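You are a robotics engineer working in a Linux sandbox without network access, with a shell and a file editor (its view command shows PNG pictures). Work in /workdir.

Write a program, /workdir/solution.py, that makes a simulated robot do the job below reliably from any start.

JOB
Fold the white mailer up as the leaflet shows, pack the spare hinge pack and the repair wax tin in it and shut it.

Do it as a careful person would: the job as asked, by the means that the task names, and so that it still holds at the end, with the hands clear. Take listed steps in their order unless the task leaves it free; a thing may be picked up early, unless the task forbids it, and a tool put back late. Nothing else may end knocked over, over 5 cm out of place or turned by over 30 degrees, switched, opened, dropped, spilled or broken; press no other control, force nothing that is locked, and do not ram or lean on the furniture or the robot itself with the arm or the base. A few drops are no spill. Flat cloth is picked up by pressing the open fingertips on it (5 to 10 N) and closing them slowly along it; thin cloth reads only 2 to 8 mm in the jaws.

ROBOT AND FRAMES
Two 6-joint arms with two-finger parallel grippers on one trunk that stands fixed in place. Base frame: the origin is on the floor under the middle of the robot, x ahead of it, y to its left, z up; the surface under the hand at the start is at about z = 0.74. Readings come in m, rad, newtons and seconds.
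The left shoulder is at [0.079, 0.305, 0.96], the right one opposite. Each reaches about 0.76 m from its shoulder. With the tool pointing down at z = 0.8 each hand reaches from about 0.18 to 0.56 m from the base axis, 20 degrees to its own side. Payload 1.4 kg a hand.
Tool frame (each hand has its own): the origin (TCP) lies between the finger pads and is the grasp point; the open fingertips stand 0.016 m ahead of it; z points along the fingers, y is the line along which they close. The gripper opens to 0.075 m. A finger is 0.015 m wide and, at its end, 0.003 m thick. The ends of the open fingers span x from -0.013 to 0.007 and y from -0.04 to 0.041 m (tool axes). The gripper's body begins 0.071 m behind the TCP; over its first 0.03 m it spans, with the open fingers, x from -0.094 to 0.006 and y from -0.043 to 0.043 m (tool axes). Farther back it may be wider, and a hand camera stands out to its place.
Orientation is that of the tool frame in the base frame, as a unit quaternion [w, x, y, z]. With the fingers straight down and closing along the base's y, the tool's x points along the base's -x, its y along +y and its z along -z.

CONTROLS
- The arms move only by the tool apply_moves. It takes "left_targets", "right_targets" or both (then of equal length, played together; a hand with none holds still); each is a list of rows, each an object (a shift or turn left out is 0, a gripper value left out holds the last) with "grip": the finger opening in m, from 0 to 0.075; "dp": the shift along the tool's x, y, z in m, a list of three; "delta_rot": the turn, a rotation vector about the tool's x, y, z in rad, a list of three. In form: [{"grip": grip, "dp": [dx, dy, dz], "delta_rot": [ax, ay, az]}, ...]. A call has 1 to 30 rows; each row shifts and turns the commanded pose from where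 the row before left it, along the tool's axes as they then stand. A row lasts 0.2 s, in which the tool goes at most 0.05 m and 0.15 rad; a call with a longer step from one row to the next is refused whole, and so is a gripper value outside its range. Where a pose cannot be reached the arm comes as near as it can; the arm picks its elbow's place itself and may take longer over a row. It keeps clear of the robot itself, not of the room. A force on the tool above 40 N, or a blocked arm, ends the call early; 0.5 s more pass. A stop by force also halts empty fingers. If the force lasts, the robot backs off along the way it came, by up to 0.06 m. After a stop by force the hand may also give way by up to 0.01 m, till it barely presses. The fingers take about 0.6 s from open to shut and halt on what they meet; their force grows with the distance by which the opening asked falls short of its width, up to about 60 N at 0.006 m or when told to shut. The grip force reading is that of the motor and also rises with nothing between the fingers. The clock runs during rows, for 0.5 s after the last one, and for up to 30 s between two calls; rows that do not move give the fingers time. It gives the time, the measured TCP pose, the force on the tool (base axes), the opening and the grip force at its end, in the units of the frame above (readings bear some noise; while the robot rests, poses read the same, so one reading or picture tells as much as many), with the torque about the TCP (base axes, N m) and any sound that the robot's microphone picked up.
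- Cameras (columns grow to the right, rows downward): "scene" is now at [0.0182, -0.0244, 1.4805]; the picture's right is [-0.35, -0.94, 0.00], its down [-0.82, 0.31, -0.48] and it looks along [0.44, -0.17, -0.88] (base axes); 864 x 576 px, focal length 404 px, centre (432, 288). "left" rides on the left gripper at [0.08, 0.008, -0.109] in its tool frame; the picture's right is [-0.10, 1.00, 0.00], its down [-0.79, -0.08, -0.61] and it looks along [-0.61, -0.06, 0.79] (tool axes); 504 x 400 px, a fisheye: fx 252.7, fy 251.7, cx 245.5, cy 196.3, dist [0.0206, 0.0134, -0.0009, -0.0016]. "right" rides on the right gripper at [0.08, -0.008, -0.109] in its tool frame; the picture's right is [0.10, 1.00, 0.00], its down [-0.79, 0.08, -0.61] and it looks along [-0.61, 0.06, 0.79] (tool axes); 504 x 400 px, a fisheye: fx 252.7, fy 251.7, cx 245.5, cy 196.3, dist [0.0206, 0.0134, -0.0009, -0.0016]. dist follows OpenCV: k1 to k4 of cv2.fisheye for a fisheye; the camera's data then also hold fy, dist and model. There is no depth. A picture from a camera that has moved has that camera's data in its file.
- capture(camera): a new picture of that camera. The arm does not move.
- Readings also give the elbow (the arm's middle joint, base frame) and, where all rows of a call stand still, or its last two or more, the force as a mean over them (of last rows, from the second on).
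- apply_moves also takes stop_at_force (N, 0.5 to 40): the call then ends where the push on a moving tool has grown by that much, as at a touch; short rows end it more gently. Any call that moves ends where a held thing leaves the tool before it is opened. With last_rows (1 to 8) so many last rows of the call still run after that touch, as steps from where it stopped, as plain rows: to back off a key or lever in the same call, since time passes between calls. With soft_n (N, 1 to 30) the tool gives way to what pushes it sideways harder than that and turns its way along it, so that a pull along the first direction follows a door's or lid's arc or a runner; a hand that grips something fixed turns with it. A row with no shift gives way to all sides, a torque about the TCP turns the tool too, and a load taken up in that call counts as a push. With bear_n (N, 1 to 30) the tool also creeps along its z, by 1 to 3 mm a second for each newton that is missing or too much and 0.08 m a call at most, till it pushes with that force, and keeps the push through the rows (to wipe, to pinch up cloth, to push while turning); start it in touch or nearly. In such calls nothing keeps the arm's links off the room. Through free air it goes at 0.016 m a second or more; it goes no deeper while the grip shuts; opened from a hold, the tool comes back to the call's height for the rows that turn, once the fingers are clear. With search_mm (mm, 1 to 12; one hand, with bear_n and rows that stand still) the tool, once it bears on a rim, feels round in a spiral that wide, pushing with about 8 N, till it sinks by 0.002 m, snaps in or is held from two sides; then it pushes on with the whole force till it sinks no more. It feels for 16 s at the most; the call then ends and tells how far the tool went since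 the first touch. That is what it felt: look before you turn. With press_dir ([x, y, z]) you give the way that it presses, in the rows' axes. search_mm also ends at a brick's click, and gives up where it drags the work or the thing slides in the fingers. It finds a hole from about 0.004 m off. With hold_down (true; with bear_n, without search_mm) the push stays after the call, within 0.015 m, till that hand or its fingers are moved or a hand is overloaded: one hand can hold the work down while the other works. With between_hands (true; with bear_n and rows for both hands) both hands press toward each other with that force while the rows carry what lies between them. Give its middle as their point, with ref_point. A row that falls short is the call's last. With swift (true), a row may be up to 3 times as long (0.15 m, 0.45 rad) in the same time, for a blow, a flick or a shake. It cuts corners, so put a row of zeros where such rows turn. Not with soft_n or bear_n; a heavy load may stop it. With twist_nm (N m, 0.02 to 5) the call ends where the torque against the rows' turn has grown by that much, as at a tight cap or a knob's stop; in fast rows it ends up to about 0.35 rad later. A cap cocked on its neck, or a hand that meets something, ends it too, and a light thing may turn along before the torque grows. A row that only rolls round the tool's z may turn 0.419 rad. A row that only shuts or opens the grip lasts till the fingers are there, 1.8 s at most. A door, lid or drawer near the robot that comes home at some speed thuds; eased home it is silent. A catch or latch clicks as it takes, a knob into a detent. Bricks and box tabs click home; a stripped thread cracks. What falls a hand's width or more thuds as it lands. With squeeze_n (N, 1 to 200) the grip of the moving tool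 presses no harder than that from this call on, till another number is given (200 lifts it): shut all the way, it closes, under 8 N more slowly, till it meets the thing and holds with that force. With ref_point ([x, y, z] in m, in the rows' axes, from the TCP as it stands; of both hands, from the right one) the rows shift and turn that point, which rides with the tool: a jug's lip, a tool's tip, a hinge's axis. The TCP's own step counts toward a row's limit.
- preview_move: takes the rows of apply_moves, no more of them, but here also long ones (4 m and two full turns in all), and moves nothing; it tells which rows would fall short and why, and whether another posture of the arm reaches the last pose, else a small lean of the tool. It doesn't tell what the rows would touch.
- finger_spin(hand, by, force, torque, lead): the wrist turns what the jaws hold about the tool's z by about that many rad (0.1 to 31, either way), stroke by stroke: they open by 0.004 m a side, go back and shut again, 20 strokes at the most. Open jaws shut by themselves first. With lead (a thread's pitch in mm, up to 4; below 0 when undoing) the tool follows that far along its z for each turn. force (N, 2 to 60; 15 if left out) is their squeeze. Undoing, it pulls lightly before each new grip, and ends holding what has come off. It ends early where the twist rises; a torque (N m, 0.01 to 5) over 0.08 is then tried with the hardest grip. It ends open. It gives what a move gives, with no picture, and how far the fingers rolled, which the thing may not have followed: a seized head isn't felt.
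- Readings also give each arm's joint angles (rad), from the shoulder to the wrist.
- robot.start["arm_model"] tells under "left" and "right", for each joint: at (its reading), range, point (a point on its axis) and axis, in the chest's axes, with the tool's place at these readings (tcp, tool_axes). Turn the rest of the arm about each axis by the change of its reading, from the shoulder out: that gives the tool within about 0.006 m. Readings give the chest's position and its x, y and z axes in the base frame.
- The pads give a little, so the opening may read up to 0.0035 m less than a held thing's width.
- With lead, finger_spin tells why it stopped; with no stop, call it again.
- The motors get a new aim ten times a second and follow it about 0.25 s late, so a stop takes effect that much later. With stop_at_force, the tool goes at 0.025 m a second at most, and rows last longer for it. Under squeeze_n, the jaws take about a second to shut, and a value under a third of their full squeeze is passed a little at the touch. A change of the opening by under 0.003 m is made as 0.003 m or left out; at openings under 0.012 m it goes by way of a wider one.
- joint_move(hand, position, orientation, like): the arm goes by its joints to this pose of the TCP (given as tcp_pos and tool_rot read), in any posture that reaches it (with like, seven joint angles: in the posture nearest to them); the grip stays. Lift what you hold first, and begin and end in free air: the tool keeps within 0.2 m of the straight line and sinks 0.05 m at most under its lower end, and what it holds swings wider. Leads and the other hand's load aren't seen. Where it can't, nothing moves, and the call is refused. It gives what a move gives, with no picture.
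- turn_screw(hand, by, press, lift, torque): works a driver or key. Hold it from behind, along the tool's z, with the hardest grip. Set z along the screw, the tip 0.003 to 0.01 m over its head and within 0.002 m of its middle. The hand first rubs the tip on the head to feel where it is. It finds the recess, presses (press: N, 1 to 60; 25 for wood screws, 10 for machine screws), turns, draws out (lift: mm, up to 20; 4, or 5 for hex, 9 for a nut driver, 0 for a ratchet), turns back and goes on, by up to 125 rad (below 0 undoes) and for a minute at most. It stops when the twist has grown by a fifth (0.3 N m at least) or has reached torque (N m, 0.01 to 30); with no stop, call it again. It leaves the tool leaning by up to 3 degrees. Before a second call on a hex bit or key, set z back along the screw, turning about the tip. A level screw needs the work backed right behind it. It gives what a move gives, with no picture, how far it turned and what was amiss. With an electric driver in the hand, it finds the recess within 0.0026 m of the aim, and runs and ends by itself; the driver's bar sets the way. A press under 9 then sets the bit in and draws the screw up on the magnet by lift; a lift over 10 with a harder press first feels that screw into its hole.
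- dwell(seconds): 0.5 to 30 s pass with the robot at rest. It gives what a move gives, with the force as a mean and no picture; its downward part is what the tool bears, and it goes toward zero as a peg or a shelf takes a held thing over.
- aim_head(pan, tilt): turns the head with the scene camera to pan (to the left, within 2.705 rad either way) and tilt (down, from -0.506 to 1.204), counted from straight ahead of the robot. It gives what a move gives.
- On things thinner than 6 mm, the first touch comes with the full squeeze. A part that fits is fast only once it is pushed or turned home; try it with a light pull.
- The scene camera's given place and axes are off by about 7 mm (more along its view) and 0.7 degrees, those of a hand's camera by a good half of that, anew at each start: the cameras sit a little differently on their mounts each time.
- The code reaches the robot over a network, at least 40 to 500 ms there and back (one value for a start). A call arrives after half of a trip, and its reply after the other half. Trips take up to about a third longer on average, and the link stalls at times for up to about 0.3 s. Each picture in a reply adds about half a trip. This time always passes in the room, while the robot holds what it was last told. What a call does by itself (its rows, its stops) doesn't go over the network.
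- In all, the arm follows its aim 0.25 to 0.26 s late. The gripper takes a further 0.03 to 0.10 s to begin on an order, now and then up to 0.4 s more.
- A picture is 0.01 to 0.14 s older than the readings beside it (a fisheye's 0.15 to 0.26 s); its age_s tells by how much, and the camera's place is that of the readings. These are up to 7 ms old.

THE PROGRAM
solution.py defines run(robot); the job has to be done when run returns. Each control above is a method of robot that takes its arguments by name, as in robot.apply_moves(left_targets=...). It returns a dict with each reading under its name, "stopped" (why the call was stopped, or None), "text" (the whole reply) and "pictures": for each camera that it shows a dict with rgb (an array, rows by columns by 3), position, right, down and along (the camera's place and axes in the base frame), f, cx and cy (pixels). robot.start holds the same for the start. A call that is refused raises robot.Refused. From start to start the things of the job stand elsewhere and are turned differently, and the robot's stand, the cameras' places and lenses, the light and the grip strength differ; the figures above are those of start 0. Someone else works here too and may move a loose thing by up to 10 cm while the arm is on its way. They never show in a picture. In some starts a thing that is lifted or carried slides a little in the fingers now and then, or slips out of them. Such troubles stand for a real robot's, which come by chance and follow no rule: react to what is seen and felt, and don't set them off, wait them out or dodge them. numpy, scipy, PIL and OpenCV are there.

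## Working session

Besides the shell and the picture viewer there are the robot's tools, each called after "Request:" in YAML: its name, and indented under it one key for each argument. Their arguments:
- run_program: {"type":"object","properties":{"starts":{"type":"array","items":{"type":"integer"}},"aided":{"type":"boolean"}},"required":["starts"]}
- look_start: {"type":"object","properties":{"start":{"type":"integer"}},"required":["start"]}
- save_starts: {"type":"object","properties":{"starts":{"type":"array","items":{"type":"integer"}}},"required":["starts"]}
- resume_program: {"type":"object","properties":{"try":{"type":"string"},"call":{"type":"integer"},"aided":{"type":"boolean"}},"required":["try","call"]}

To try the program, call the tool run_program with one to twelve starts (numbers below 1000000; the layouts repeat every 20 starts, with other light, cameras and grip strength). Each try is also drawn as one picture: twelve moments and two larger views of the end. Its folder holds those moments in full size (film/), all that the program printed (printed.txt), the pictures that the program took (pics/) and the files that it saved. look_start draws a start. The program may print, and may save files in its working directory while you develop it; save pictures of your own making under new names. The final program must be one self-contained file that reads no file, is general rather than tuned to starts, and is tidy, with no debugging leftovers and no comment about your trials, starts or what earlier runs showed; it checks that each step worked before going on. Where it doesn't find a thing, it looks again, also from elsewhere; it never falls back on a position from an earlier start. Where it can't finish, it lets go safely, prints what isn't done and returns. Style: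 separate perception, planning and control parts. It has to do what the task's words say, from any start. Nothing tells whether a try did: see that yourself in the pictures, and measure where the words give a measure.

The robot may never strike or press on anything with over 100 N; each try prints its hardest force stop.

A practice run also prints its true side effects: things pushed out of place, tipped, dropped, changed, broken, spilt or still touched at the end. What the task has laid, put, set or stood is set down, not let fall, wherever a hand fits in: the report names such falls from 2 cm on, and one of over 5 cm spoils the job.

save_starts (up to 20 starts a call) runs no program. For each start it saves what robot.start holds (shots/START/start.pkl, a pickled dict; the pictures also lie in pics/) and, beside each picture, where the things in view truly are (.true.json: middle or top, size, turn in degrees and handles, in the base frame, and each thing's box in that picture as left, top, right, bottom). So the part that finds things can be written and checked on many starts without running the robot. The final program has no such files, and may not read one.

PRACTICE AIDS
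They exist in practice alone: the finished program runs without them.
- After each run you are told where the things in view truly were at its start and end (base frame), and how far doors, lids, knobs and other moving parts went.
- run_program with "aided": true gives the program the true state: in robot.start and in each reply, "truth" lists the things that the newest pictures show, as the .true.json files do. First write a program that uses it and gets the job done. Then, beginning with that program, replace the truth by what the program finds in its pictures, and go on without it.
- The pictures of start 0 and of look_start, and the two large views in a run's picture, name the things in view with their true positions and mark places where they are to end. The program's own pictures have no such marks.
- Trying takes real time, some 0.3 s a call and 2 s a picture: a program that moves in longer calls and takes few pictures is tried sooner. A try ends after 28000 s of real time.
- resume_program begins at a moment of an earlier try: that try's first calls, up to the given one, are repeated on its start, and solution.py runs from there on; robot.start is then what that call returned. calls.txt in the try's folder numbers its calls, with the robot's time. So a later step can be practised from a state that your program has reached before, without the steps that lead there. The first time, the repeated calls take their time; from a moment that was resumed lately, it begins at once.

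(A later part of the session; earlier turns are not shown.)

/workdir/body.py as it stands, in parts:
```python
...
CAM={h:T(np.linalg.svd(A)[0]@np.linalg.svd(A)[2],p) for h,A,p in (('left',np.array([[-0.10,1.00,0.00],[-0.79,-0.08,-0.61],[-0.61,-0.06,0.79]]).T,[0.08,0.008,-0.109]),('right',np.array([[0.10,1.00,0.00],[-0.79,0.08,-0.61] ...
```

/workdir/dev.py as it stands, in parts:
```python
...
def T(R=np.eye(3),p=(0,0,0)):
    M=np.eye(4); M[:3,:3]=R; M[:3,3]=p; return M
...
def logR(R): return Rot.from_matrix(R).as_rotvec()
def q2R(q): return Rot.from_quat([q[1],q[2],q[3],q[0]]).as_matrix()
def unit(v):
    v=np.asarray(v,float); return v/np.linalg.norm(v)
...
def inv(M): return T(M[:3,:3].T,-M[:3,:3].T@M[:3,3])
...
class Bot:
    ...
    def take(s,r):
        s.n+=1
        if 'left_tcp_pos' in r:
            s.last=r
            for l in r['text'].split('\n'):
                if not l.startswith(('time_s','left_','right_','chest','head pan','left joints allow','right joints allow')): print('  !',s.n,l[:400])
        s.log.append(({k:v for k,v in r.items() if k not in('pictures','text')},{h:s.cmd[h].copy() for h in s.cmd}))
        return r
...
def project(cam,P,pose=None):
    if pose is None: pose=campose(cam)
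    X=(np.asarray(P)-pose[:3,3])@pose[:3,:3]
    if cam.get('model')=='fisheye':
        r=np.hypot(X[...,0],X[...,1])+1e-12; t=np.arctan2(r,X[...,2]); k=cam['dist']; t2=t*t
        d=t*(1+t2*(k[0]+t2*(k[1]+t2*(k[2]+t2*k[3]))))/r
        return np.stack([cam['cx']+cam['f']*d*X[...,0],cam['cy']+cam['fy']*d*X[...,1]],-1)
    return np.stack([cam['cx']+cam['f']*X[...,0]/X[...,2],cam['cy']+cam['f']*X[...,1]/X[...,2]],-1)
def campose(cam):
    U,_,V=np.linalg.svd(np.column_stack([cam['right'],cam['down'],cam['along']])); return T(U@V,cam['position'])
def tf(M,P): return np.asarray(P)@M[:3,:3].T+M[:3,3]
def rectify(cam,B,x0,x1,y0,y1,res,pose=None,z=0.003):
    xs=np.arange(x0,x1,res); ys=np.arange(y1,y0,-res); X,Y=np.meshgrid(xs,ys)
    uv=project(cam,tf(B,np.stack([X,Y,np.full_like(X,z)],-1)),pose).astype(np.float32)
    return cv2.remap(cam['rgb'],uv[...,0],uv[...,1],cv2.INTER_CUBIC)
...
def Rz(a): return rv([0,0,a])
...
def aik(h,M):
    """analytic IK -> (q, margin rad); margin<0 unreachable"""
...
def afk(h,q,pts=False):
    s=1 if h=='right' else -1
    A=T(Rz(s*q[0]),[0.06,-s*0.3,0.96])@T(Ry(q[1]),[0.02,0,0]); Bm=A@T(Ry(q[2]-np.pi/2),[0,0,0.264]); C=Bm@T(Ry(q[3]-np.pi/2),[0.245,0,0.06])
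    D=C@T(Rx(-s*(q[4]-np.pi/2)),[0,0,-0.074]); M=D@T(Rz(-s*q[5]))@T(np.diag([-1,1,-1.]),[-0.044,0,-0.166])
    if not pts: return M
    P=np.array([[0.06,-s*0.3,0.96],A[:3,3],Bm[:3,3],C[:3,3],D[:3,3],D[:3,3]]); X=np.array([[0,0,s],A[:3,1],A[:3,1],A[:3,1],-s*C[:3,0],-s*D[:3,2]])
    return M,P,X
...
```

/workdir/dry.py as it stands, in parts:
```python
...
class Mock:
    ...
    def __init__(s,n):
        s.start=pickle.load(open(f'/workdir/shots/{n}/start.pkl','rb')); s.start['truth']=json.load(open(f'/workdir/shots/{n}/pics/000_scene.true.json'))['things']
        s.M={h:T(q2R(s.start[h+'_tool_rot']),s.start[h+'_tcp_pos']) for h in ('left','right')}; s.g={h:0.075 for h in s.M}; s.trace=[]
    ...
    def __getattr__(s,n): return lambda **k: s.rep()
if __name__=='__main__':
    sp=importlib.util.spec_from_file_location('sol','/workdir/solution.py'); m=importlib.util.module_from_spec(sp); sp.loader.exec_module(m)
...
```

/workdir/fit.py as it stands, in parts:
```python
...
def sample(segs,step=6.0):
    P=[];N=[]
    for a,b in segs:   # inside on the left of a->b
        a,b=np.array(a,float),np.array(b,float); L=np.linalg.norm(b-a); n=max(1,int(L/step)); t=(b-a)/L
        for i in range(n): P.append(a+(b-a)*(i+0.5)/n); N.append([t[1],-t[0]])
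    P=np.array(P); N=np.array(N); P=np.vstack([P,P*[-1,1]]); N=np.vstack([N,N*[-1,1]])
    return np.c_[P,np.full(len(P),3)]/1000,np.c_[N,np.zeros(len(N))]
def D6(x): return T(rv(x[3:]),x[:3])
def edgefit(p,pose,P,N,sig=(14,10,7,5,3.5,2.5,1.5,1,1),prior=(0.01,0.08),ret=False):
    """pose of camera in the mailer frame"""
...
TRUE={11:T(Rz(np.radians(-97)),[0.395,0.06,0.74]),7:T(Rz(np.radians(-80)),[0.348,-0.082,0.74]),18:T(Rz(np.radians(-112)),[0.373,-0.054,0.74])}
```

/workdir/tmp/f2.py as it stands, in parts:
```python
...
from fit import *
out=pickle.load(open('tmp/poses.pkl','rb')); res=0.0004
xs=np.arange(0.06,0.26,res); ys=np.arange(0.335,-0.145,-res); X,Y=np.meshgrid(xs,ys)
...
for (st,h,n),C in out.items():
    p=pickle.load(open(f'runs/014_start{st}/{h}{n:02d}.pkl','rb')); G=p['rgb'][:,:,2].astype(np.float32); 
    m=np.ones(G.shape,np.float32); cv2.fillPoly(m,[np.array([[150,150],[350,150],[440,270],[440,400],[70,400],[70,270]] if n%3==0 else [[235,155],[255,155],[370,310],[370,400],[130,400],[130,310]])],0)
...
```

View /workdir/tmp/a.png

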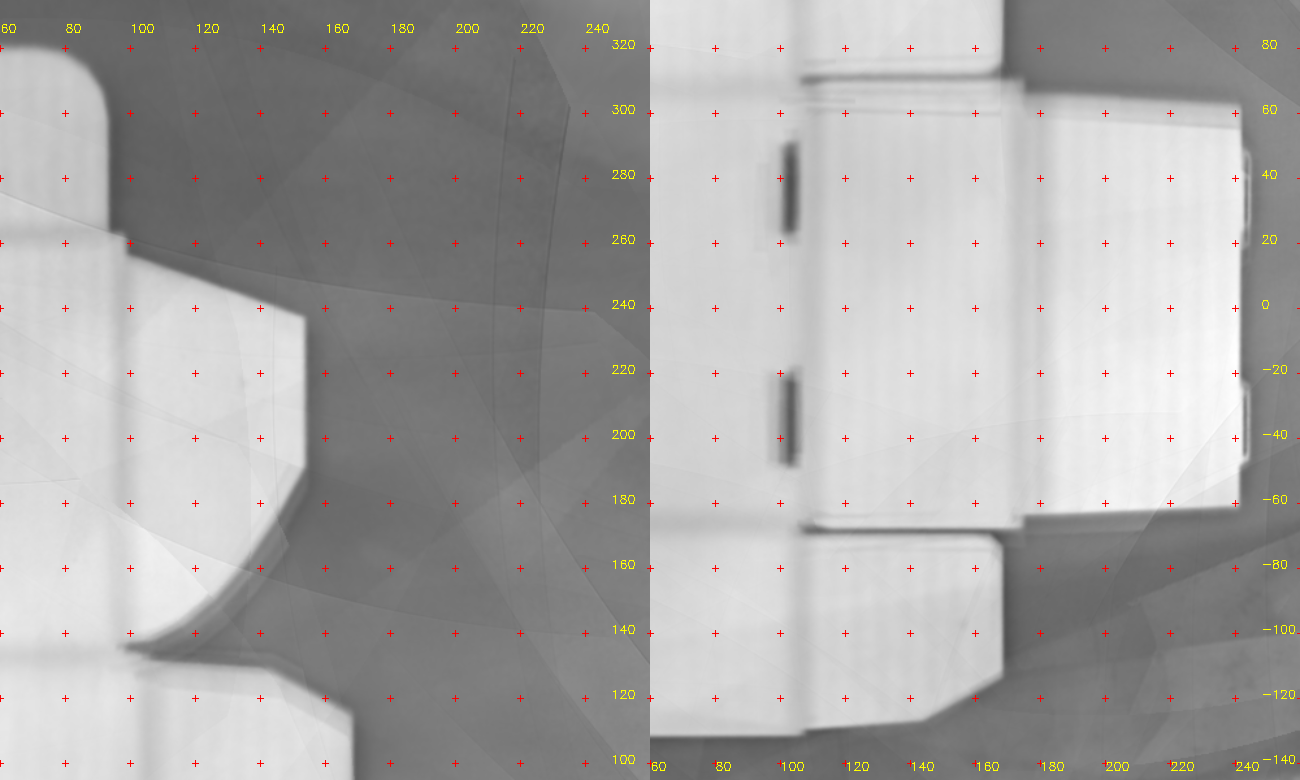

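```bash
cd /workdir && cat >> fit.py <<'EOF'
def chain(*p): return [(p[i],p[i+1]) for i in range(len(p)-1)]
SEG=chain((12,-132.9),(106,-132.9))+chain((108,-131.2),(144,-128.3),(168.5,-114.5),(168.5,-74))+chain((176,-64.7),(241.5,-61.8),(241.5,-51))+chain((241.5,-20),(241.5,20))+chain((241.5,51),(241.5,61.8),(176,64.7))+\
    chain((168.5,74),(168.5,114.5),(144,128.3),(118,130.3))+chain((116,141.5),(128,151.5),(141,168),(154,190),(154,236),(100,255.3))+chain((93.3,265),(93.3,298),(87.5,313),(73,319),(0,319))+\
    chain((101,-49),(101,-22))+chain((101,22),(101,49))+chain((105.5,-22),(105.5,-49))+chain((105.5,49),(105.5,22))
EOF
cat > tmp/f3.py <<'EOF'
import sys; sys.path.insert(0,'/workdir')
from fit import *
import fit
segs=[np.array(s,float) for s in SEG]
pics={k:pickle.load(open(f'runs/014_start{k[0]}/{k[1]}{k[2]:02d}.pkl','rb')) for k in pickle.load(open('tmp/poses.pkl','rb'))}
out={}
for it in range(5):
    P,N=sample(segs,5); idx=np.concatenate([[i]*max(1,int(np.linalg.norm(s[1]-s[0])/5)) for i,s in enumerate(segs)]); idx=np.r_[idx,idx]
    num=np.zeros(len(segs)); den=num.copy(); ng=[]
    for k,p in pics.items():
        if it==0: C,A,good,e,sc=edgefit(p,inv(TRUE[k[0]])@campose(p),P,N,ret=True,prior=(0.015,0.08))
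        else: C,A,good,e,sc=edgefit(p,out[k][0],P,N,sig=(2,1.5,1,1),ret=True,prior=(0.1,0.5))
        out[k]=(C,A,good.sum()); ng.append((good.sum(),np.sqrt((e[good]**2).mean())))
        np.add.at(num,idx[good],(e*sc)[good]); np.add.at(den,idx[good],(sc*sc)[good])
    d=num/den; print(np.mean(ng,0),np.round(d,1))
    if it<4:
      for s,dd in zip(segs,d):
        t=unit(s[1]-s[0]); s+=1.3*dd*np.array([t[1],-t[0]])
print([np.round(s,1).tolist() for s in segs])
pickle.dump((out,segs),open('tmp/poses2.pkl','wb'))
EOF
python tmp/f3.py
```

```text
[166.6795   0.2893] [-0.  -0.1  0.1  0.4 -0.1  1.3  1.4  1.2  0.   0.2 -0.1 -0.2  0.3  0.2  0.1 -0.1 -0.3 -0.3  0.2  0.8  0.7 -0.1 -0.2  0.3  0.3]
[171.9744   0.2327] [-0.  -0.  -0.   0.  -0.1  1.3  1.1  1.1 -0.1 -0.  -0.1 -0.1  0.1  0.1  0.  -0.  -0.  -0.   0.1  0.2  0.4 -0.1 -0.1  0.1  0.1]
[173.6731   0.1559] [-0.  -0.  -0.  -0.  -0.   0.3  0.2  0.2 -0.1 -0.  -0.1 -0.1  0.   0.   0.  -0.   0.  -0.   0.1  0.2  0.2 -0.1 -0.1  0.1  0.1]
[173.7564   0.1417] [-0.  -0.  -0.  -0.   0.   0.1  0.1  0.1 -0.  -0.  -0.  -0.   0.   0.   0.   0.   0.   0.   0.1  0.1  0.1 -0.  -0.   0.   0. ]
[173.8333   0.138 ] [-0.  -0.  -0.  -0.   0.   0.   0.   0.  -0.  -0.  -0.  -0.   0.   0.   0.   0.   0.   0.   0.   0.1  0.1 -0.  -0.   0.   0. ]
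[[[12.0, -132.8], [106.0, -132.8]], [[108.0, -130.9], [144.0, -128.0]], [[144.0, -128.4], [168.5, -114.6]], [[169.0, -114.5], [169.0, -74.0]], [[176.0, -64.5], [241.5, -61.6]], [[245.3, -61.8], [245.3, -51.0]], [[245.2, -20.0], [245.2, 20.0]], [[245.0, 51.0], [245.0, 61.8]], [[241.5, 61.6], [176.0, 64.5]], [[168.6, 74.0], [168.6, 114.5]], [[168.3, 114.1], [143.8, 127.9]], [[144.0, 127.7], [118.0, 129.7]], [[116.4, 141.1], [128.4, 151.1]], [[128.3, 151.3], [141.3, 167.8]], [[141.2, 167.9], [154.2, 189.9]], [[153.9, 190.0], [153.9, 236.0]], [[153.9, 235.7], [99.9, 255.0]], [[92.9, 265.0], [92.9, 298.0]], [[93.8, 298.2], [88.0, 313.2]], [[88.1, 314.5], [73.6, 320.5]], [[73.0, 320.8], [0.0, 320.8]], [[100.5, -49.0], [100.5, -22.0]], [[100.4, 22.0], [100.4, 49.0]], [[104.9, -22.0], [104.9, -49.0]], [[104.8, 49.0], [104.8, 22.0]]]
```

```bash
cd /workdir && cat > tmp/f4.py <<'EOF'
import sys; sys.path.insert(0,'/workdir')
from fit import *
out,segs=pickle.load(open('tmp/poses2.pkl','rb')); res=0.00025
def avg(xs,ys):
    X,Y=np.meshgrid(xs,ys); acc=np.zeros(X.shape); wt=np.zeros(X.shape)
    for (st,h,n),(C,A,g) in out.items():
        if g<120: continue
        p=pickle.load(open(f'runs/014_start{st}/{h}{n:02d}.pkl','rb')); G=p['rgb'][:,:,2].astype(np.float32); 
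        m=np.ones(G.shape,np.float32); cv2.fillPoly(m,[np.array([[150,150],[350,150],[440,270],[440,400],[70,400],[70,270]] if n%3==0 else [[235,155],[255,155],[370,310],[370,400],[130,400],[130,310]])],0)
        for s in (-1,1):
            P=np.stack([s*X,Y,np.full_like(X,0.003)],-1); uv=project(p,P,C).astype(np.float32)
            im=cv2.remap(G,uv[...,0],uv[...,1],cv2.INTER_CUBIC); d=np.linalg.norm(P-C[:3,3],axis=-1)
            w=cv2.remap(m,uv[...,0],uv[...,1],cv2.INTER_LINEAR)*(np.hypot(uv[...,0]-245,uv[...,1]-196)<250)*(C[2,3]/d**2)**3
            acc+=w*im; wt+=w
    return acc/(wt+1e-9)
from scipy.ndimage import gaussian_filter1d as gf
xs=np.arange(0.08,0.255,res); a=avg(xs,np.arange(-0.012,0.012,0.002)).mean(0); d=gf(a,5,order=2)
print('x creases',[(round(xs[i]*1000,1),round(d[i],3)) for i in range(1,len(d)-1) if d[i]>max(d[i-1],d[i+1],0.01)])
for y0 in (0.1,0.2):
  a=avg(xs,y0+np.arange(-0.012,0.012,0.002)).mean(0); d=gf(a,5,order=2)
  print('x creases',y0,[(round(xs[i]*1000,1),round(d[i],3)) for i in range(1,len(d)-1) if d[i]>max(d[i-1],d[i+1],0.01)])
ys=np.arange(-0.14,0.33,res); a=avg(np.arange(0.02,0.08,0.004),ys).mean(1); d=gf(a,5,order=2)
print('y creases',[(round(ys[i]*1000,1),round(d[i],3)) for i in range(1,len(d)-1) if d[i]>max(d[i-1],d[i+1],0.01)])
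res=0.0002; xs=np.arange(0.09,0.255,res); ys=np.arange(0.14,0.0,-res); A=avg(xs,ys)
im=cv2.cvtColor(np.clip(A*1.4,0,255).astype(np.uint8),cv2.COLOR_GRAY2BGR)
px=lambda x,y:(int((x/1000-0.09)/res),int((0.14-y/1000)/res))
for x in range(90,261,10):
    for y in range(0,141,10): cv2.drawMarker(im,px(x,y),(0,0,255),cv2.MARKER_CROSS,5)
    cv2.putText(im,str(x),px(x,136),0,0.4,(0,255,255))
for y in range(0,141,10): cv2.putText(im,str(y),px(90,y),0,0.4,(0,0,255))
cv2.imwrite('tmp/a.png',im)
EOF
python tmp/f4.py
```

```text
x creases [(np.float64(81.5), np.float64(0.017)), (np.float64(88.8), np.float64(0.038)), (np.float64(96.3), np.float64(0.03)), (np.float64(109.5), np.float64(0.089)), (np.float64(119.8), np.float64(0.034)), (np.float64(127.5), np.float64(0.031)), (np.float64(135.3), np.float64(0.041)), (np.float64(142.5), np.float64(0.035)), (np.float64(150.5), np.float64(0.027)), (np.float64(158.5), np.float64(0.032)), (np.float64(165.5), np.float64(0.025)), (np.float64(174.0), np.float64(0.115)), (np.float64(181.0), np.float64(0.091)), (np.float64(193.0), np.float64(0.039)), (np.float64(200.5), np.float64(0.043)), (np.float64(208.3), np.float64(0.038)), (np.float64(216.3), np.float64(0.041)), (np.float64(223.5), np.float64(0.043)), (np.float64(231.5), np.float64(0.053)), (np.float64(239.3), np.float64(0.047)), (np.float64(246.5), np.float64(0.824))]
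x creases 0.1 [(np.float64(81.8), np.float64(0.023)), (np.float64(88.5), np.float64(0.039)), (np.float64(96.3), np.float64(0.042)), (np.float64(104.5), np.float64(0.117)), (np.float64(108.5), np.float64(0.026)), (np.float64(117.0), np.float64(0.035)), (np.float64(124.8), np.float64(0.038)), (np.float64(132.8), np.float64(0.031)), (np.float64(140.3), np.float64(0.032)), (np.float64(147.8), np.float64(0.024)), (np.float64(156.0), np.float64(0.028)), (np.float64(162.8), np.float64(0.025)), (np.float64(170.0), np.float64(0.734))]
x creases 0.2 [(np.float64(81.2), np.float64(0.021)), (np.float64(88.5), np.float64(0.027)), (np.float64(97.0), np.float64(0.144)), (np.float64(112.3), np.float64(0.027)), (np.float64(119.5), np.float64(0.023)), (np.float64(134.5), np.float64(0.022)), (np.float64(144.5), np.float64(0.015)), (np.float64(155.3), np.float64(0.652)), (np.float64(226.8), np.float64(0.026))]
y creases [(np.float64(-134.0), np.float64(0.797)), (np.float64(-67.5), np.float64(0.095)), (np.float64(66.8), np.float64(0.095)), (np.float64(131.8), np.float64(0.119)), (np.float64(261.5), np.float64(0.094)), (np.float64(322.5), np.float64(0.308))]
```

View /workdir/tmp/a.png

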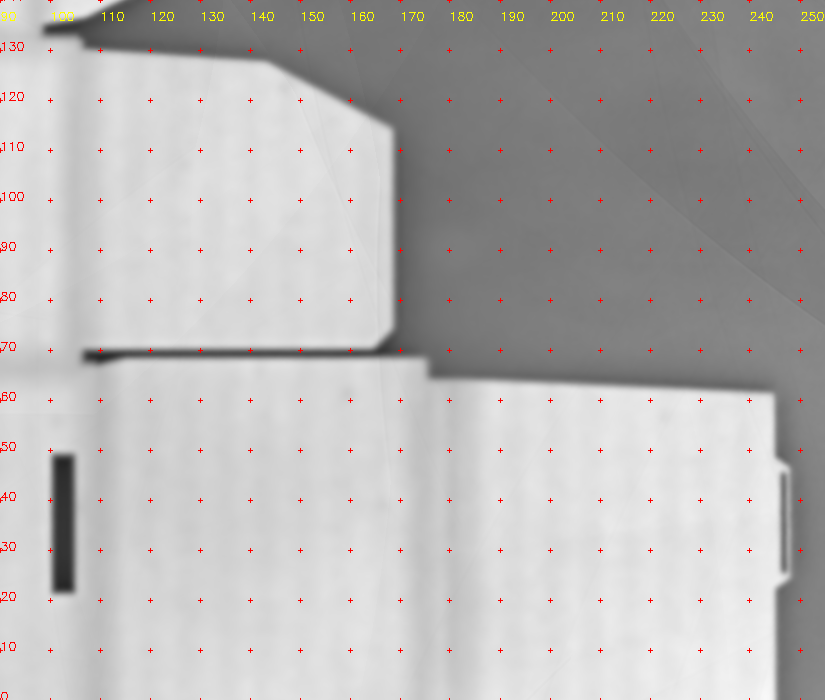

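```bash
cd /workdir && cat > tmp/f5.py <<'EOF'
import sys; sys.path.insert(0,'/workdir')
from fit import *
from scipy.optimize import least_squares
out,segs=pickle.load(open('tmp/poses2.pkl','rb'))
data={}
for (st,h,n),(C,A,g) in out.items():
    p=pickle.load(open(f'runs/014_start{st}/{h}{n:02d}.pkl','rb')); r=p['robot']
    if g<90: continue
    C=C.copy(); C[:3,3]*=0.9965
    M=T(q2R(r[h+'_tool_rot']),r[h+'_tcp_pos']); q=aik(h,campose(p)@inv(CAM[h]))[0]
    data.setdefault((st,h),[]).append(dict(C=C,L=np.linalg.cholesky(A).T,A=A,read=campose(p),M=M,q=aik(h,M)[0],qj=np.array(r[h+'_joint angles'])[J],sg=p['sg'],n=n))
pickle.dump(data,open('tmp/cal.pkl','wb'))
d=data[11,'left'][0]; print(inv(d['M'])@d['read'], d['q']-d['qj']); d=data[11,'right'][3]; print(inv(d['M'])@d['read'],d['q']-d['qj'])
def grav(h,q):
    M,P,X=afk(h,q,True); tau=np.zeros(6)
    ms=[(1.0,(P[1]+P[2])/2,1),(1.0,(P[2]+P[3])/2,2),(0.45,(P[3]+P[4])/2,3),(0.4,P[4],4),(0.7,tf(M,[-0.03,0,-0.1]),5)]
    for m,c,k in ms:
        for j in range(k+1): tau[j]+=X[j]@np.cross(c-P[j],[0,0,-9.8*m])
    return tau
for k,D in data.items():
    st,h=k
    for d in D: d['tau']=grav(h,d['q'])
    def model(x,d,use):
        dq=x[:6]*1.0
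        if 'b' in use: dq=dq+x[12:18]*d['sg']
        if 'g' in use: dq=dq+x[18:24]*d['tau']
        if 's' in use: dq=dq+x[30:36]*(d['q']-[0,0.6,1.6,1,1.57,0])
        Mt=afk(h,d['q']+dq)@inv(afk(h,d['q']))@d['read']@D6(x[6:12])
        return inv(TRUE[st]@D6(x[24:30]))@Mt
    for use in ('','b','g','bg','bgs','bgB'):
        def res(x,full=False):
            E=[inv(d['C'])@model(x,d,use) for d in D]; E=[np.r_[e[:3,3],logR(e[:3,:3])] for e in E]
            if full: return np.array(E)
            sd=np.r_[[0.05]*6,[0.004]*3,[0.008]*3,[0.02]*6,[0.02]*6,[0.0005,0.0005,0.0002,1e-4,1e-4,0.006] if 'B' not in use else [0.01]*3+[0.02]*3,[0.02]*6]
            return np.r_[np.concatenate([np.linalg.solve(np.linalg.cholesky(np.linalg.inv(d['A'])*0.1+np.diag([5e-4]*3+[1.5e-3]*3)**2),e) for d,e in zip(D,E)]),x/sd]
        r=least_squares(res,np.zeros(36),loss='soft_l1',f_scale=2,max_nfev=12); E=res(r.x,True); x=r.x
        print(k,use.ljust(4),'cost %.0f'%r.cost,'mm',np.round(np.median(abs(E[:,:3]),0)*1480,1),'deg',np.round(np.degrees(np.median(abs(E[:,3:]),0))*1.48,2))
        if use=='bg': print('   off',np.round(x[:6]*1e3),'cam',np.round(x[6:12]*1e3,1),'bl',np.round(x[12:18]*1e3,1),'sag',np.round(x[18:24]*1e3,1))
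EOF
time python tmp/f5.py
```

```text
[[-0.0955 -0.7877 -0.6086  0.0798]
 [ 0.9954 -0.0767 -0.057   0.0076]
 [-0.0018 -0.6113  0.7914 -0.1086]
 [ 0.      0.      0.      1.    ]] [-0.0002  0.0004 -0.     -0.0017  0.0003  0.0002]
[[ 0.0946 -0.7879 -0.6085  0.0798]
 [ 0.9955  0.0751  0.0575 -0.0068]
 [ 0.0004 -0.6113  0.7914 -0.1095]
 [ 0.      0.      0.      1.    ]] [ 0.0002  0.0019 -0.0024 -0.0003 -0.0003 -0.0008]
(11, 'left')      cost 537 mm [1.2 1.5 2.1] deg [0.22 0.22 0.28]
(11, 'left') b    cost 440 mm [1.3 0.9 1.3] deg [0.2  0.25 0.1 ]
(11, 'left') g    cost 724 mm [2.4 1.9 2.5] deg [0.28 0.24 0.31]
(11, 'left') bg   cost 246 mm [0.8 0.6 0.5] deg [0.11 0.18 0.07]
   off [  3. -17. -11. -61.   7.  18.] cam [-5.3 -0.3  0.9 -3.1 14.8 -9.1] bl [-2.8 -0.4  0.2 -2.3 -1.7 -2. ] sag [-0.   1.5 -0.4  9.7  3.9 -0.7]
(11, 'left') bgs  cost 501 mm [1.4 1.1 1.1] deg [0.14 0.3  0.15]
(11, 'left') bgB  cost 568 mm [1.6 1.6 2.2] deg [0.44 0.32 0.21]
(11, 'right')      cost 266 mm [1.1 1.  1.3] deg [0.16 0.13 0.23]
(11, 'right') b    cost 188 mm [0.5 0.8 1. ] deg [0.12 0.2  0.13]
(11, 'right') g    cost 177 mm [0.6 1.1 0.9] deg [0.14 0.17 0.2 ]
(11, 'right') bg   cost 120 mm [0.5 0.6 0.4] deg [0.11 0.15 0.1 ]
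   off [-14. -12.  15.  -1. -23.   7.] cam [ 2.8 -0.5 -9.7  4.8 -3.1 -1.5] bl [-2.3 -1.6 -0.1 -0.6 -1.5 -1.7] sag [ -0.    1.3  -1.5  12.3  10.  -10.9]
(11, 'right') bgs  cost 115 mm [0.5 0.5 0.5] deg [0.13 0.15 0.11]
(11, 'right') bgB  cost 59 mm [0.3 0.6 0.4] deg [0.12 0.06 0.1 ]
(7, 'left')      cost 753 mm [1.2 2.1 3. ] deg [0.38 0.42 0.34]
(7, 'left') b    cost 701 mm [1.1 1.5 1.3] deg [0.19 0.56 0.15]
(7, 'left') g    cost 605 mm [0.9 1.8 2.4] deg [0.39 0.32 0.28]
(7, 'left') bg   cost 574 mm [1.1 1.6 1.5] deg [0.29 0.25 0.14]
   off [ -9.   8.   4.  46.  36. -30.] cam [  5.1  -4.3  -9.6  -5.1 -17.7  21.5] bl [-1.7 -4.7 -1.1 -0.  -3.4 -3.8] sag [ 0.   0.1  4.7 11.6  1.5 -1.3]
(7, 'left') bgs  cost 599 mm [0.9 1.8 1.6] deg [0.23 0.25 0.11]
(7, 'left') bgB  cost 639 mm [2.6 2.1 2.9] deg [0.26 0.25 0.19]
(7, 'right')      cost 244 mm [0.8 0.9 1. ] deg [0.25 0.21 0.29]
(7, 'right') b    cost 123 mm [0.8 0.5 0.8] deg [0.13 0.16 0.13]
(7, 'right') g    cost 179 mm [0.8 0.7 1. ] deg [0.14 0.23 0.22]
(7, 'right') bg   cost 75 mm [0.8 0.7 0.4] deg [0.11 0.1  0.08]
   off [  2. -11.   1. -16.   9.  -4.] cam [ 1.7  3.7  0.4 -2.7 -4.8 -4.1] bl [-2.4 -0.9  0.4 -2.1 -2.1 -2.9] sag [ -0.    1.1   0.6   9.    7.8 -16.4]
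(7, 'right') bgs  cost 72 mm [0.6 0.6 0.4] deg [0.09 0.11 0.07]
(7, 'right') bgB  cost 41 mm [0.7 0.5 0.5] deg [0.07 0.09 0.05]
(18, 'left')      cost 470 mm [1.  1.2 1.4] deg [0.27 0.36 0.48]
(18, 'left') b    cost 300 mm [0.9 0.6 1.1] deg [0.27 0.31 0.13]
(18, 'left') g    cost 392 mm [1.3 0.9 0.9] deg [0.21 0.32 0.45]
(18, 'left') bg   cost 287 mm [1.1 1.1 1.1] deg [0.15 0.21 0.11]
   off [ -4.   1.  -1.  15.   5. -16.] cam [  3.4   1.6  -4.    0.5 -11.1  10.8] bl [-2.4 -3.3 -1.9 -2.3 -0.9 -4.2] sag [ 0.   0.2  5.9  8.1  1.2 -0.2]
(18, 'left') bgs  cost 283 mm [0.8 1.  1.1] deg [0.15 0.16 0.11]
(18, 'left') bgB  cost 164 mm [0.5 1.  1. ] deg [0.09 0.18 0.11]
(18, 'right')      cost 263 mm [0.7 0.9 0.8] deg [0.21 0.28 0.29]
(18, 'right') b    cost 261 mm [0.5 0.5 1.5] deg [0.2  0.16 0.19]
(18, 'right') g    cost 271 mm [0.6 1.2 1. ] deg [0.14 0.22 0.25]
(18, 'right') bg   cost 116 mm [0.6 0.6 0.6] deg [0.14 0.11 0.1 ]
   off [ 27. -15.   8. -32.  31.  44.] cam [ 0.6  4.4  1.8  0.9 -5.1  8.4] bl [-2.2 -1.2 -0.  -2.3 -2.  -2.5] sag [ 0.   1.2 -1.1 11.3  5.4 -2.6]
(18, 'right') bgs  cost 168 mm [0.5 0.7 0.8] deg [0.12 0.18 0.14]
(18, 'right') bgB  cost 66 mm [0.5 0.4 0.6] deg [0.09 0.09 0.09]
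real	0m55.189s
user	0m55.180s
sys	0m0.091s
```

```bash
cd /workdir && cat > tmp/f6.py <<'EOF'
import sys; sys.path.insert(0,'/workdir')
from fit import *
data=pickle.load(open('tmp/cal.pkl','rb'))
def grav(h,q):
    M,P,X=afk(h,q,True); tau=np.zeros(6)
    ms=[(1.0,(P[1]+P[2])/2,1),(1.0,(P[2]+P[3])/2,2),(0.45,(P[3]+P[4])/2,3),(0.4,P[4],4),(0.7,tf(M,[-0.02,0,-0.1]),5)]
    for m,c,k in ms:
        for j in range(k+1): tau[j]+=X[j]@np.cross(c-P[j],[0,0,-9.8*m])
    return tau
names=dict(off=(0,6,[0.05]*6),cam=(6,12,[0.004]*3+[0.008]*3),bl=(12,18,[0.01]*6),sag=(18,24,[0.02]*6),B=(24,30,[0.0005,0.0005,0.0002,1e-4,1e-4,0.006]),gain=(30,36,[0.02]*6),base=(36,42,[0.005]*3+[0.02]*3),len=(42,45,[0.003]*3),sin=(45,57,[0.01]*12))
def model(x,d,k):
    st,h=k; q=d['q']
    dq=x[:6]+x[12:18]*d['sg']+x[18:24]*d['tau']+x[30:36]*(q-[0,0.6,1.6,1,1.57,0])+x[45:51]*np.sin(q)+x[51:57]*np.cos(q)
    M,P,X=afk(h,q+dq,True); M=M.copy(); M[:3,3]+=sum(x[42+i]*unit(P[i+2]-P[i+1]) for i in range(3))
    S=T(p=P[0]); Mt=S@D6(x[36:42])@inv(S)@M@d['rel']@D6(x[6:12])
    return inv(TRUE[st]@D6(x[24:30]))@Mt
def err(x,d,k):
    e=inv(d['C'])@model(x,d,k); return np.r_[e[:3,3],logR(e[:3,:3])]
def solve(k,use,D,x0=None):
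    idx=np.concatenate([np.arange(*names[u][:2]) for u in use]); sd=np.concatenate([names[u][2] for u in use]); x=np.zeros(57) if x0 is None else x0.copy(); xm=x.copy()
    for it in range(4):
        E=[err(x,d,k) for d in D]
        if it<2: Js=[np.stack([(err(x+np.eye(57)[i]*1e-5,d,k)-e)/1e-5 for i in idx],1) for d,e in zip(D,E)]
        A=np.diag(sd**-2); g=-A@(x-xm)[idx]; cs=[]
        for d,e,Jm in zip(D,E,Js):
            c=e@d['W']@e; w=1/(1+c/(20 if it>0 else 1e9)); A=A+w*Jm.T@d['W']@Jm; g=g-w*Jm.T@d['W']@e; cs.append(c)
        x[idx]+=np.linalg.solve(A,g)
    return x,np.array([err(x,d,k) for d in D]),np.array(cs)
for k,D in data.items():
    for d in D: d['tau']=grav(k[1],d['q']); d['rel']=inv(afk(k[1],d['q']))@d['read']; d['W']=np.linalg.inv(np.linalg.inv(d['A'])*0.1+np.diag([4e-4]*3+[1e-3]*3)**2)
if __name__=='__main__':
  for ex in ([],['bl'],['bl','sag'],['bl','sag','gain'],['bl','sag','base'],['bl','sag','len'],['bl','sag','sin'],['bl','sag','base','len','gain']):
    row=[]
    for k,D in data.items():
        x,E,cs=solve(k,['off','cam','B']+ex,D); row.append(np.median(cs))
        if ex in (['bl','sag','base'],['bl','sag','base','len','gain']): print('  ',k,*[u+str(np.round(x[slice(*names[u][:2])]*1e3).astype(int).tolist()).replace(' ','') for u in ['off','cam']+ex])
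    print(ex,np.round(row,1))
EOF
time python tmp/f6.py
```

```text
[] [68.4 32.3 97.  36.3 68.6 45.3]
['bl'] [30.3 21.3 69.  16.7 22.5 26.4]
['bl', 'sag'] [26.5 14.2 62.2  6.5 15.6 12.8]
['bl', 'sag', 'gain'] [33.7 14.  58.6  6.6 16.6 13.9]
   (11, 'left') off[-2,-2,-5,-77,4,38] cam[-3,0,1,-2,4,5] bl[-3,-1,0,-2,-2,-2] sag[0,1,1,8,13,-21] base[-19,0,3,2,-5,0]
   (11, 'right') off[-3,-1,8,2,-29,13] cam[2,0,-10,6,-3,-2] bl[-3,-1,0,-1,-2,-2] sag[0,1,-1,11,16,-3] base[3,-5,-1,-1,-12,0]
   (7, 'left') off[-3,8,13,83,28,-54] cam[2,-4,-9,-5,0,1] bl[-3,-3,1,-1,-4,-3] sag[0,1,-3,10,16,5] base[14,-6,-4,0,-20,0]
   (7, 'right') off[7,-2,-3,-13,6,-3] cam[1,4,0,-2,-4,-4] bl[-2,-1,0,-2,-2,-2] sag[0,1,1,9,19,-8] base[-1,-3,-1,1,-9,1]
   (18, 'left') off[-5,1,1,44,-8,-32] cam[2,1,-2,2,-1,-1] bl[-3,-2,0,-2,-1,-4] sag[0,1,0,11,20,-12] base[7,0,-2,3,-15,1]
   (18, 'right') off[13,1,5,-35,28,55] cam[-1,4,2,2,0,1] bl[-3,-1,1,-2,-2,-3] sag[0,1,-1,11,15,-2] base[-7,-3,1,2,-11,2]
['bl', 'sag', 'base'] [6.1 4.6 9.8 4.4 6.1 7.4]
['bl', 'sag', 'len'] [17.8 12.6 46.8  5.8 17.8 12.5]
['bl', 'sag', 'sin'] [26.7 13.7 41.7  7.1 13.7 12.7]
   (11, 'left') off[-1,-5,-1,-81,4,39] cam[-3,-1,1,-2,5,5] bl[-3,-1,-1,-2,-2,-2] sag[0,1,2,10,14,-18] base[-20,0,6,2,-6,0] len[1,2,1] gain[-1,0,-1,0,0,1]
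   (11, 'right') off[-3,-11,21,2,-30,13] cam[2,-1,-9,6,-3,-2] bl[-3,-2,-1,-1,-2,-2] sag[0,2,-3,9,16,-1] base[2,-6,-3,0,-13,0] len[3,1,0] gain[0,-14,-7,-3,0,0]
   (7, 'left') off[-6,1,13,84,27,-54] cam[2,-5,-9,-5,1,1] bl[-4,-3,0,0,-4,-3] sag[0,2,-3,4,15,3] base[14,-6,-6,0,-21,1] len[1,0,-1] gain[3,-7,-3,-7,-1,0]
   (7, 'right') off[7,-5,-6,-13,6,-3] cam[1,3,1,-2,-4,-4] bl[-2,-2,0,-2,-2,-2] sag[0,2,2,9,20,-8] base[-2,-4,1,1,-10,1] len[0,1,0] gain[0,2,4,1,0,0]
   (18, 'left') off[-4,-6,2,44,-9,-32] cam[2,0,-2,2,-1,-1] bl[-3,-2,0,-2,-1,-4] sag[0,2,0,12,16,-10] base[6,1,-1,2,-16,1] len[1,2,1] gain[-1,-5,0,0,-2,0]
   (18, 'right') off[13,-1,9,-36,28,56] cam[-1,4,2,1,0,1] bl[-3,-1,1,-2,-2,-2] sag[0,1,-1,11,7,-2] base[-7,-3,1,2,-12,2] len[1,1,0] gain[0,-2,-2,-1,-4,0]
['bl', 'sag', 'base', 'len', 'gain'] [5.3 4.4 7.5 3.9 4.8 6.4]
real	0m14.628s
user	0m14.724s
sys	0m0.060s
```

```bash
cd /workdir
cat > tmp/lay.py <<'EOF'
import sys; sys.path.insert(0,'/workdir')
from fit import *
ims=[]
B=T(Rz(-np.pi/2),[0,0,0.74])
for n in range(20):
    s=pickle.load(open(f'shots/{n}/start.pkl','rb')); p=s['pictures']['scene']
    im=rectify(p,B,-0.7,0.7,0.05,1.0,0.0044,z=0)[:,:,::-1].copy()
    px=lambda x,y:(int((0.7-y)/0.0044),int((1.0-x)/0.0044))
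    for x in np.arange(0.2,0.81,0.2):
        for y in np.arange(-0.4,0.41,0.2): cv2.drawMarker(im,px(x,y),(255,0,0),cv2.MARKER_CROSS,5)
    cv2.putText(im,str(n),(3,14),0,0.5,(0,0,255),2); ims.append(im)
cv2.imwrite('tmp/a.png',np.vstack([np.hstack(ims[i:i+5]) for i in range(0,20,5)]))
EOF
python tmp/lay.py
```

```text
(no output)
```

View /workdir/tmp/a.png

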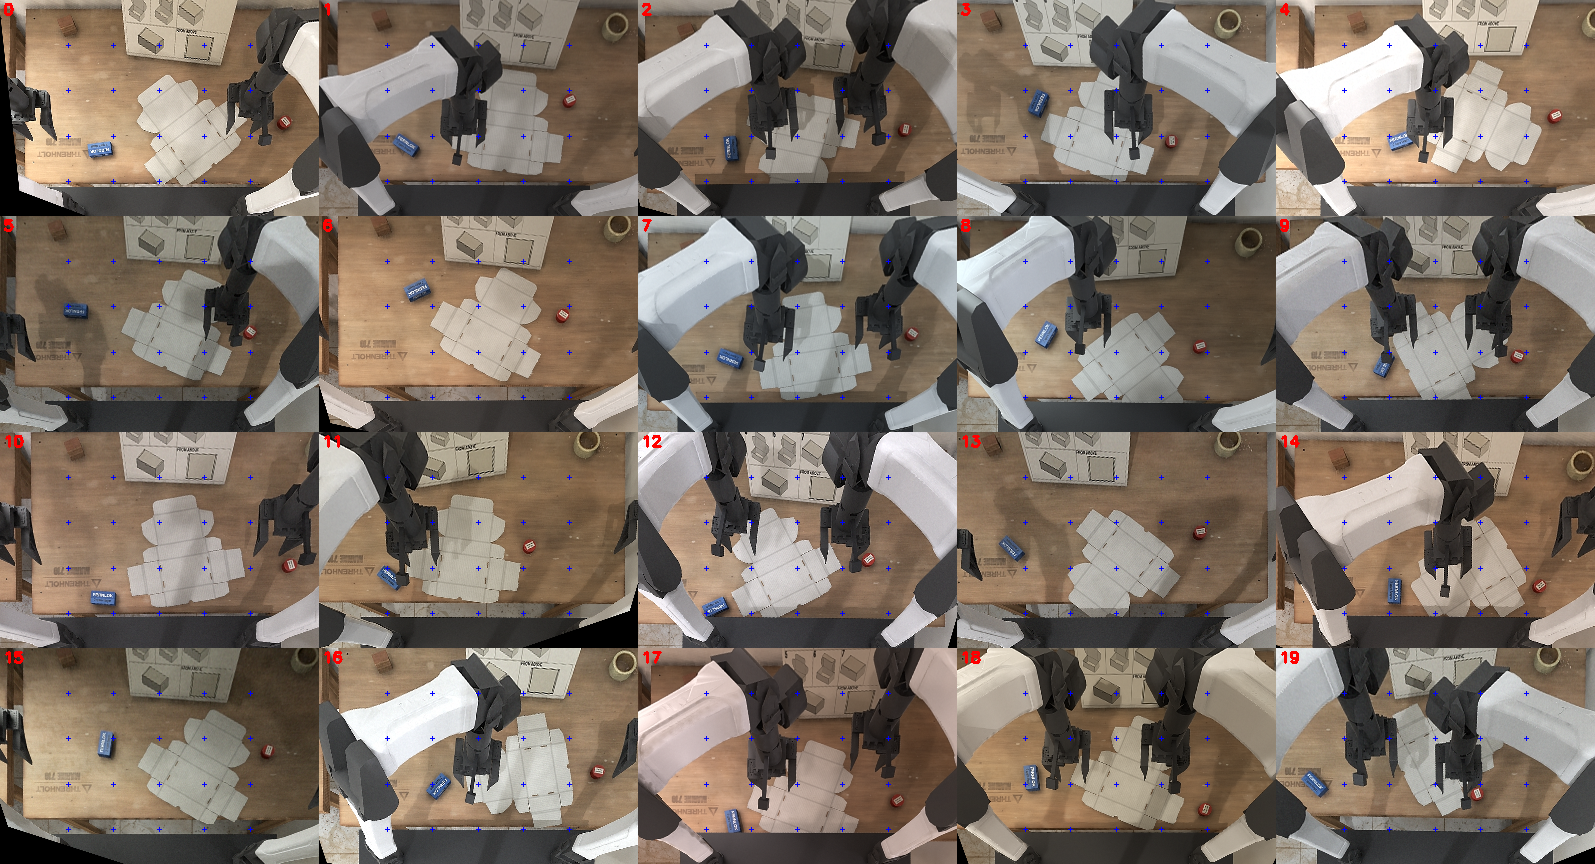

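```bash
cd /workdir && cat > tmp/f7.py <<'EOF'
import sys; sys.path.insert(0,'/workdir'); sys.path.insert(0,'/workdir/tmp')
from f6 import *
names['base']=(36,42,[0.012,0.006,0.006,0.005,0.005,0.005]); names['off']=(0,6,[0.012,0.012,0.012,0.055,0.03,0.04]); names['cam']=(6,12,[0.003,0.003,0.007,0.005,0.005,0.005])
x0=np.zeros(57); x0[12:18]=[-.0026,-.0015,0,-.0018,-.002,-.0025]; x0[18:24]=[0,.001,0,.010,.016,-.005]; x0[40]=-0.012
crops=[]
for k,D in data.items():
    st,h=k
    ims=np.array([pickle.load(open(f'runs/014_start{st}/{h}{n:02d}.pkl','rb'))['rgb'].mean(2) for n in range(26)])
    p=pickle.load(open(f'runs/014_start{st}/{h}00.pkl','rb')); rel=inv(D[0]['M'])@D[0]['read']
    G=np.percentile(ims[[n for n in range(26) if n%3]],80,axis=0); O=np.percentile(ims[::3],80,axis=0)
    def tip(G,x0,x1):
        Z=cv2.resize(G[150:200,x0:x1],None,fx=8,fy=8,interpolation=cv2.INTER_CUBIC); m=Z<(Z.max()+Z.min())/2; r=np.where(m.sum(1)>12)[0][0]
        return np.array([np.where(m[r+16])[0].mean()/8-0.44+x0,r/8-0.44+150])
    obs=[tip(G,225,270),tip(O,160,210),tip(O,290,340)]
    for sub in (D,D[:9],D[-9:]):
        x,E,cs=solve(k,['off','cam','B','base'],sub,x0); C=rel@D6(x[6:12])
        Pt=np.array([[.006,0,.016],[.006,-.039,.016],[.006,.039,.016]]); pr=project(p,Pt,C)
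        # tip position error over all views vs the full fit
        tips=np.array([tf(model(x,d,k)@inv(C),Pt[0]) for d in D])
        if sub is D: ref=tips
        print(k,len(sub),np.round(np.median(cs),1),'obs-pred',np.round((obs-pr).ravel(),1),'tip rms',np.round(np.sqrt(((tips-ref)**2).mean(0))*1e3,1), np.round(rel[:3,3]*1e3,1) if sub is D else '')
    crops.append(np.vstack([G[150:230,150:350],O[150:230,150:350]]))
cv2.imwrite('tmp/a.png',cv2.resize(np.vstack([np.hstack(crops[::2]),np.hstack(crops[1::2])]),None,fx=2,fy=2))
for n in range(20):
    s=pickle.load(open(f'shots/{n}/start.pkl','rb')); t=json.load(open(f'shots/{n}/pics/000_scene.true.json')) if 0 else 0
    print(n,s['chest position'],[round(float(np.abs(afk(h,np.array(s[h+'_joint angles'])[J])[:3,3]-s[h+'_tcp_pos']).max())*1e3,1) for h in ('left','right')],end='; ')
EOF
python tmp/f7.py; grep -o '"foot_top_z": \[[0-9.]*' shots/*/pics/000_scene.true.json | cut -d[ -f2 | sort | uniq -c
```

```text
(11, 'left') 26 8.6 obs-pred [ 0.7 -0.9  0.6 -0.2  1.1 -1.1] tip rms [0. 0. 0.] [  79.8    7.6 -108.6]
(11, 'left') 9 7.0 obs-pred [ 0.2 -1.   0.3 -0.3  0.3 -1.1] tip rms [0.1 0.3 0.5] 
(11, 'left') 9 8.2 obs-pred [ 1.2 -0.8  0.8 -0.   1.7 -1. ] tip rms [0.5 0.7 0.6] 
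(11, 'right') 25 6.4 obs-pred [-1.6 -0.2 -2.7 -0.  -0.6  0.1] tip rms [0. 0. 0.] [  80.3   -8.9 -109.2]
(11, 'right') 9 6.7 obs-pred [-1.7 -0.4 -2.7 -0.1 -0.7 -0.1] tip rms [0.1 0.2 0.3] 
(11, 'right') 9 4.4 obs-pred [-1.7 -0.3 -3.  -0.1 -0.4  0.1] tip rms [0.4 0.4 0.7] 
(7, 'left') 25 14.5 obs-pred [0.5 0.2 0.1 0.4 1.4 0.4] tip rms [0. 0. 0.] [  79.7    8.  -108.6]
(7, 'left') 9 18.0 obs-pred [0.7 0.6 0.3 0.8 1.5 0.8] tip rms [0.7 0.3 0.4] 
(7, 'left') 9 24.4 obs-pred [ 0.2 -0.1 -0.2  0.1  1.   0.1] tip rms [0.3 0.3 0.3] 
(7, 'right') 25 5.2 obs-pred [-1.1  2.1 -2.   2.1 -0.1  2.1] tip rms [0. 0. 0.] [  78.9   -8.2 -109.3]
(7, 'right') 9 3.3 obs-pred [-1.5  2.5 -2.3  2.6 -0.6  2.6] tip rms [0.2 0.1 0.1] 
(7, 'right') 9 3.9 obs-pred [-0.8  1.8 -1.9  1.8  0.3  1.9] tip rms [0.3 0.1 0.3] 
(18, 'left') 26 7.4 obs-pred [ 0.1  0.3 -0.6  0.3  0.9  0.4] tip rms [0. 0. 0.] [  80.1    7.5 -109.1]
(18, 'left') 9 6.7 obs-pred [-0.2 -0.4 -0.8 -0.3  0.6 -0.2] tip rms [0.2 0.4 0.3] 
(18, 'left') 9 6.0 obs-pred [ 0.7  1.  -0.1  1.   1.5  1.1] tip rms [0.6 0.4 0.1] 
(18, 'right') 26 7.7 obs-pred [ 0.3  0.7 -0.8  0.8  1.   0.6] tip rms [0. 0. 0.] [  79.5   -7.6 -109.6]
(18, 'right') 9 4.4 obs-pred [ 0.8 -0.2 -0.1 -0.1  1.3 -0.2] tip rms [0.1 0.1 0.8] 
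(18, 'right') 9 5.0 obs-pred [-0.1  0.9 -1.5  1.   1.   0.9] tip rms [0.4 0.2 0.8] 
0 [0.0001, 0.0, 0.9602] [0.4, 0.2]; 1 [0.0, 0.0001, 0.9599] [0.2, 0.2]; 2 [0.0002, 0.0, 0.9601] [0.3, 0.4]; 3 [0.0001, -0.0002, 0.9602] [0.7, 0.5]; 4 [-0.0001, -0.0001, 0.9599] [0.7, 0.5]; 5 [0.0, -0.0001, 0.9601] [0.2, 0.3]; 6 [0.0, 0.0001, 0.9601] [0.4, 0.5]; 7 [0.0002, 0.0001, 0.9597] [0.3, 0.3]; 8 [0.0, -0.0, 0.9599] [0.3, 0.3]; 9 [0.0, 0.0001, 0.96] [0.5, 0.7]; 10 [0.0, 0.0001, 0.96] [0.3, 0.3]; 11 [0.0001, 0.0001, 0.9598] [0.3, 0.4]; 12 [0.0, 0.0001, 0.96] [0.2, 0.3]; 13 [0.0002, -0.0002, 0.9601] [0.4, 0.4]; 14 [0.0001, -0.0, 0.9601] [0.3, 0.4]; 15 [-0.0002, 0.0001, 0.9599] [0.3, 0.8]; 16 [0.0001, 0.0, 0.96] [0.4, 0.4]; 17 [-0.0002, -0.0001, 0.96] [0.1, 0.3]; 18 [0.0001, 0.0001, 0.96] [0.4, 0.3]; 19 [0.0001, 0.0, 0.9599] [0.5, 0.2];      60 0.74[ WARN:0@3.489] global loadsave.cpp:1063 imwrite_ Unsupported depth image for selected encoder is fallbacked to CV_8U.
```

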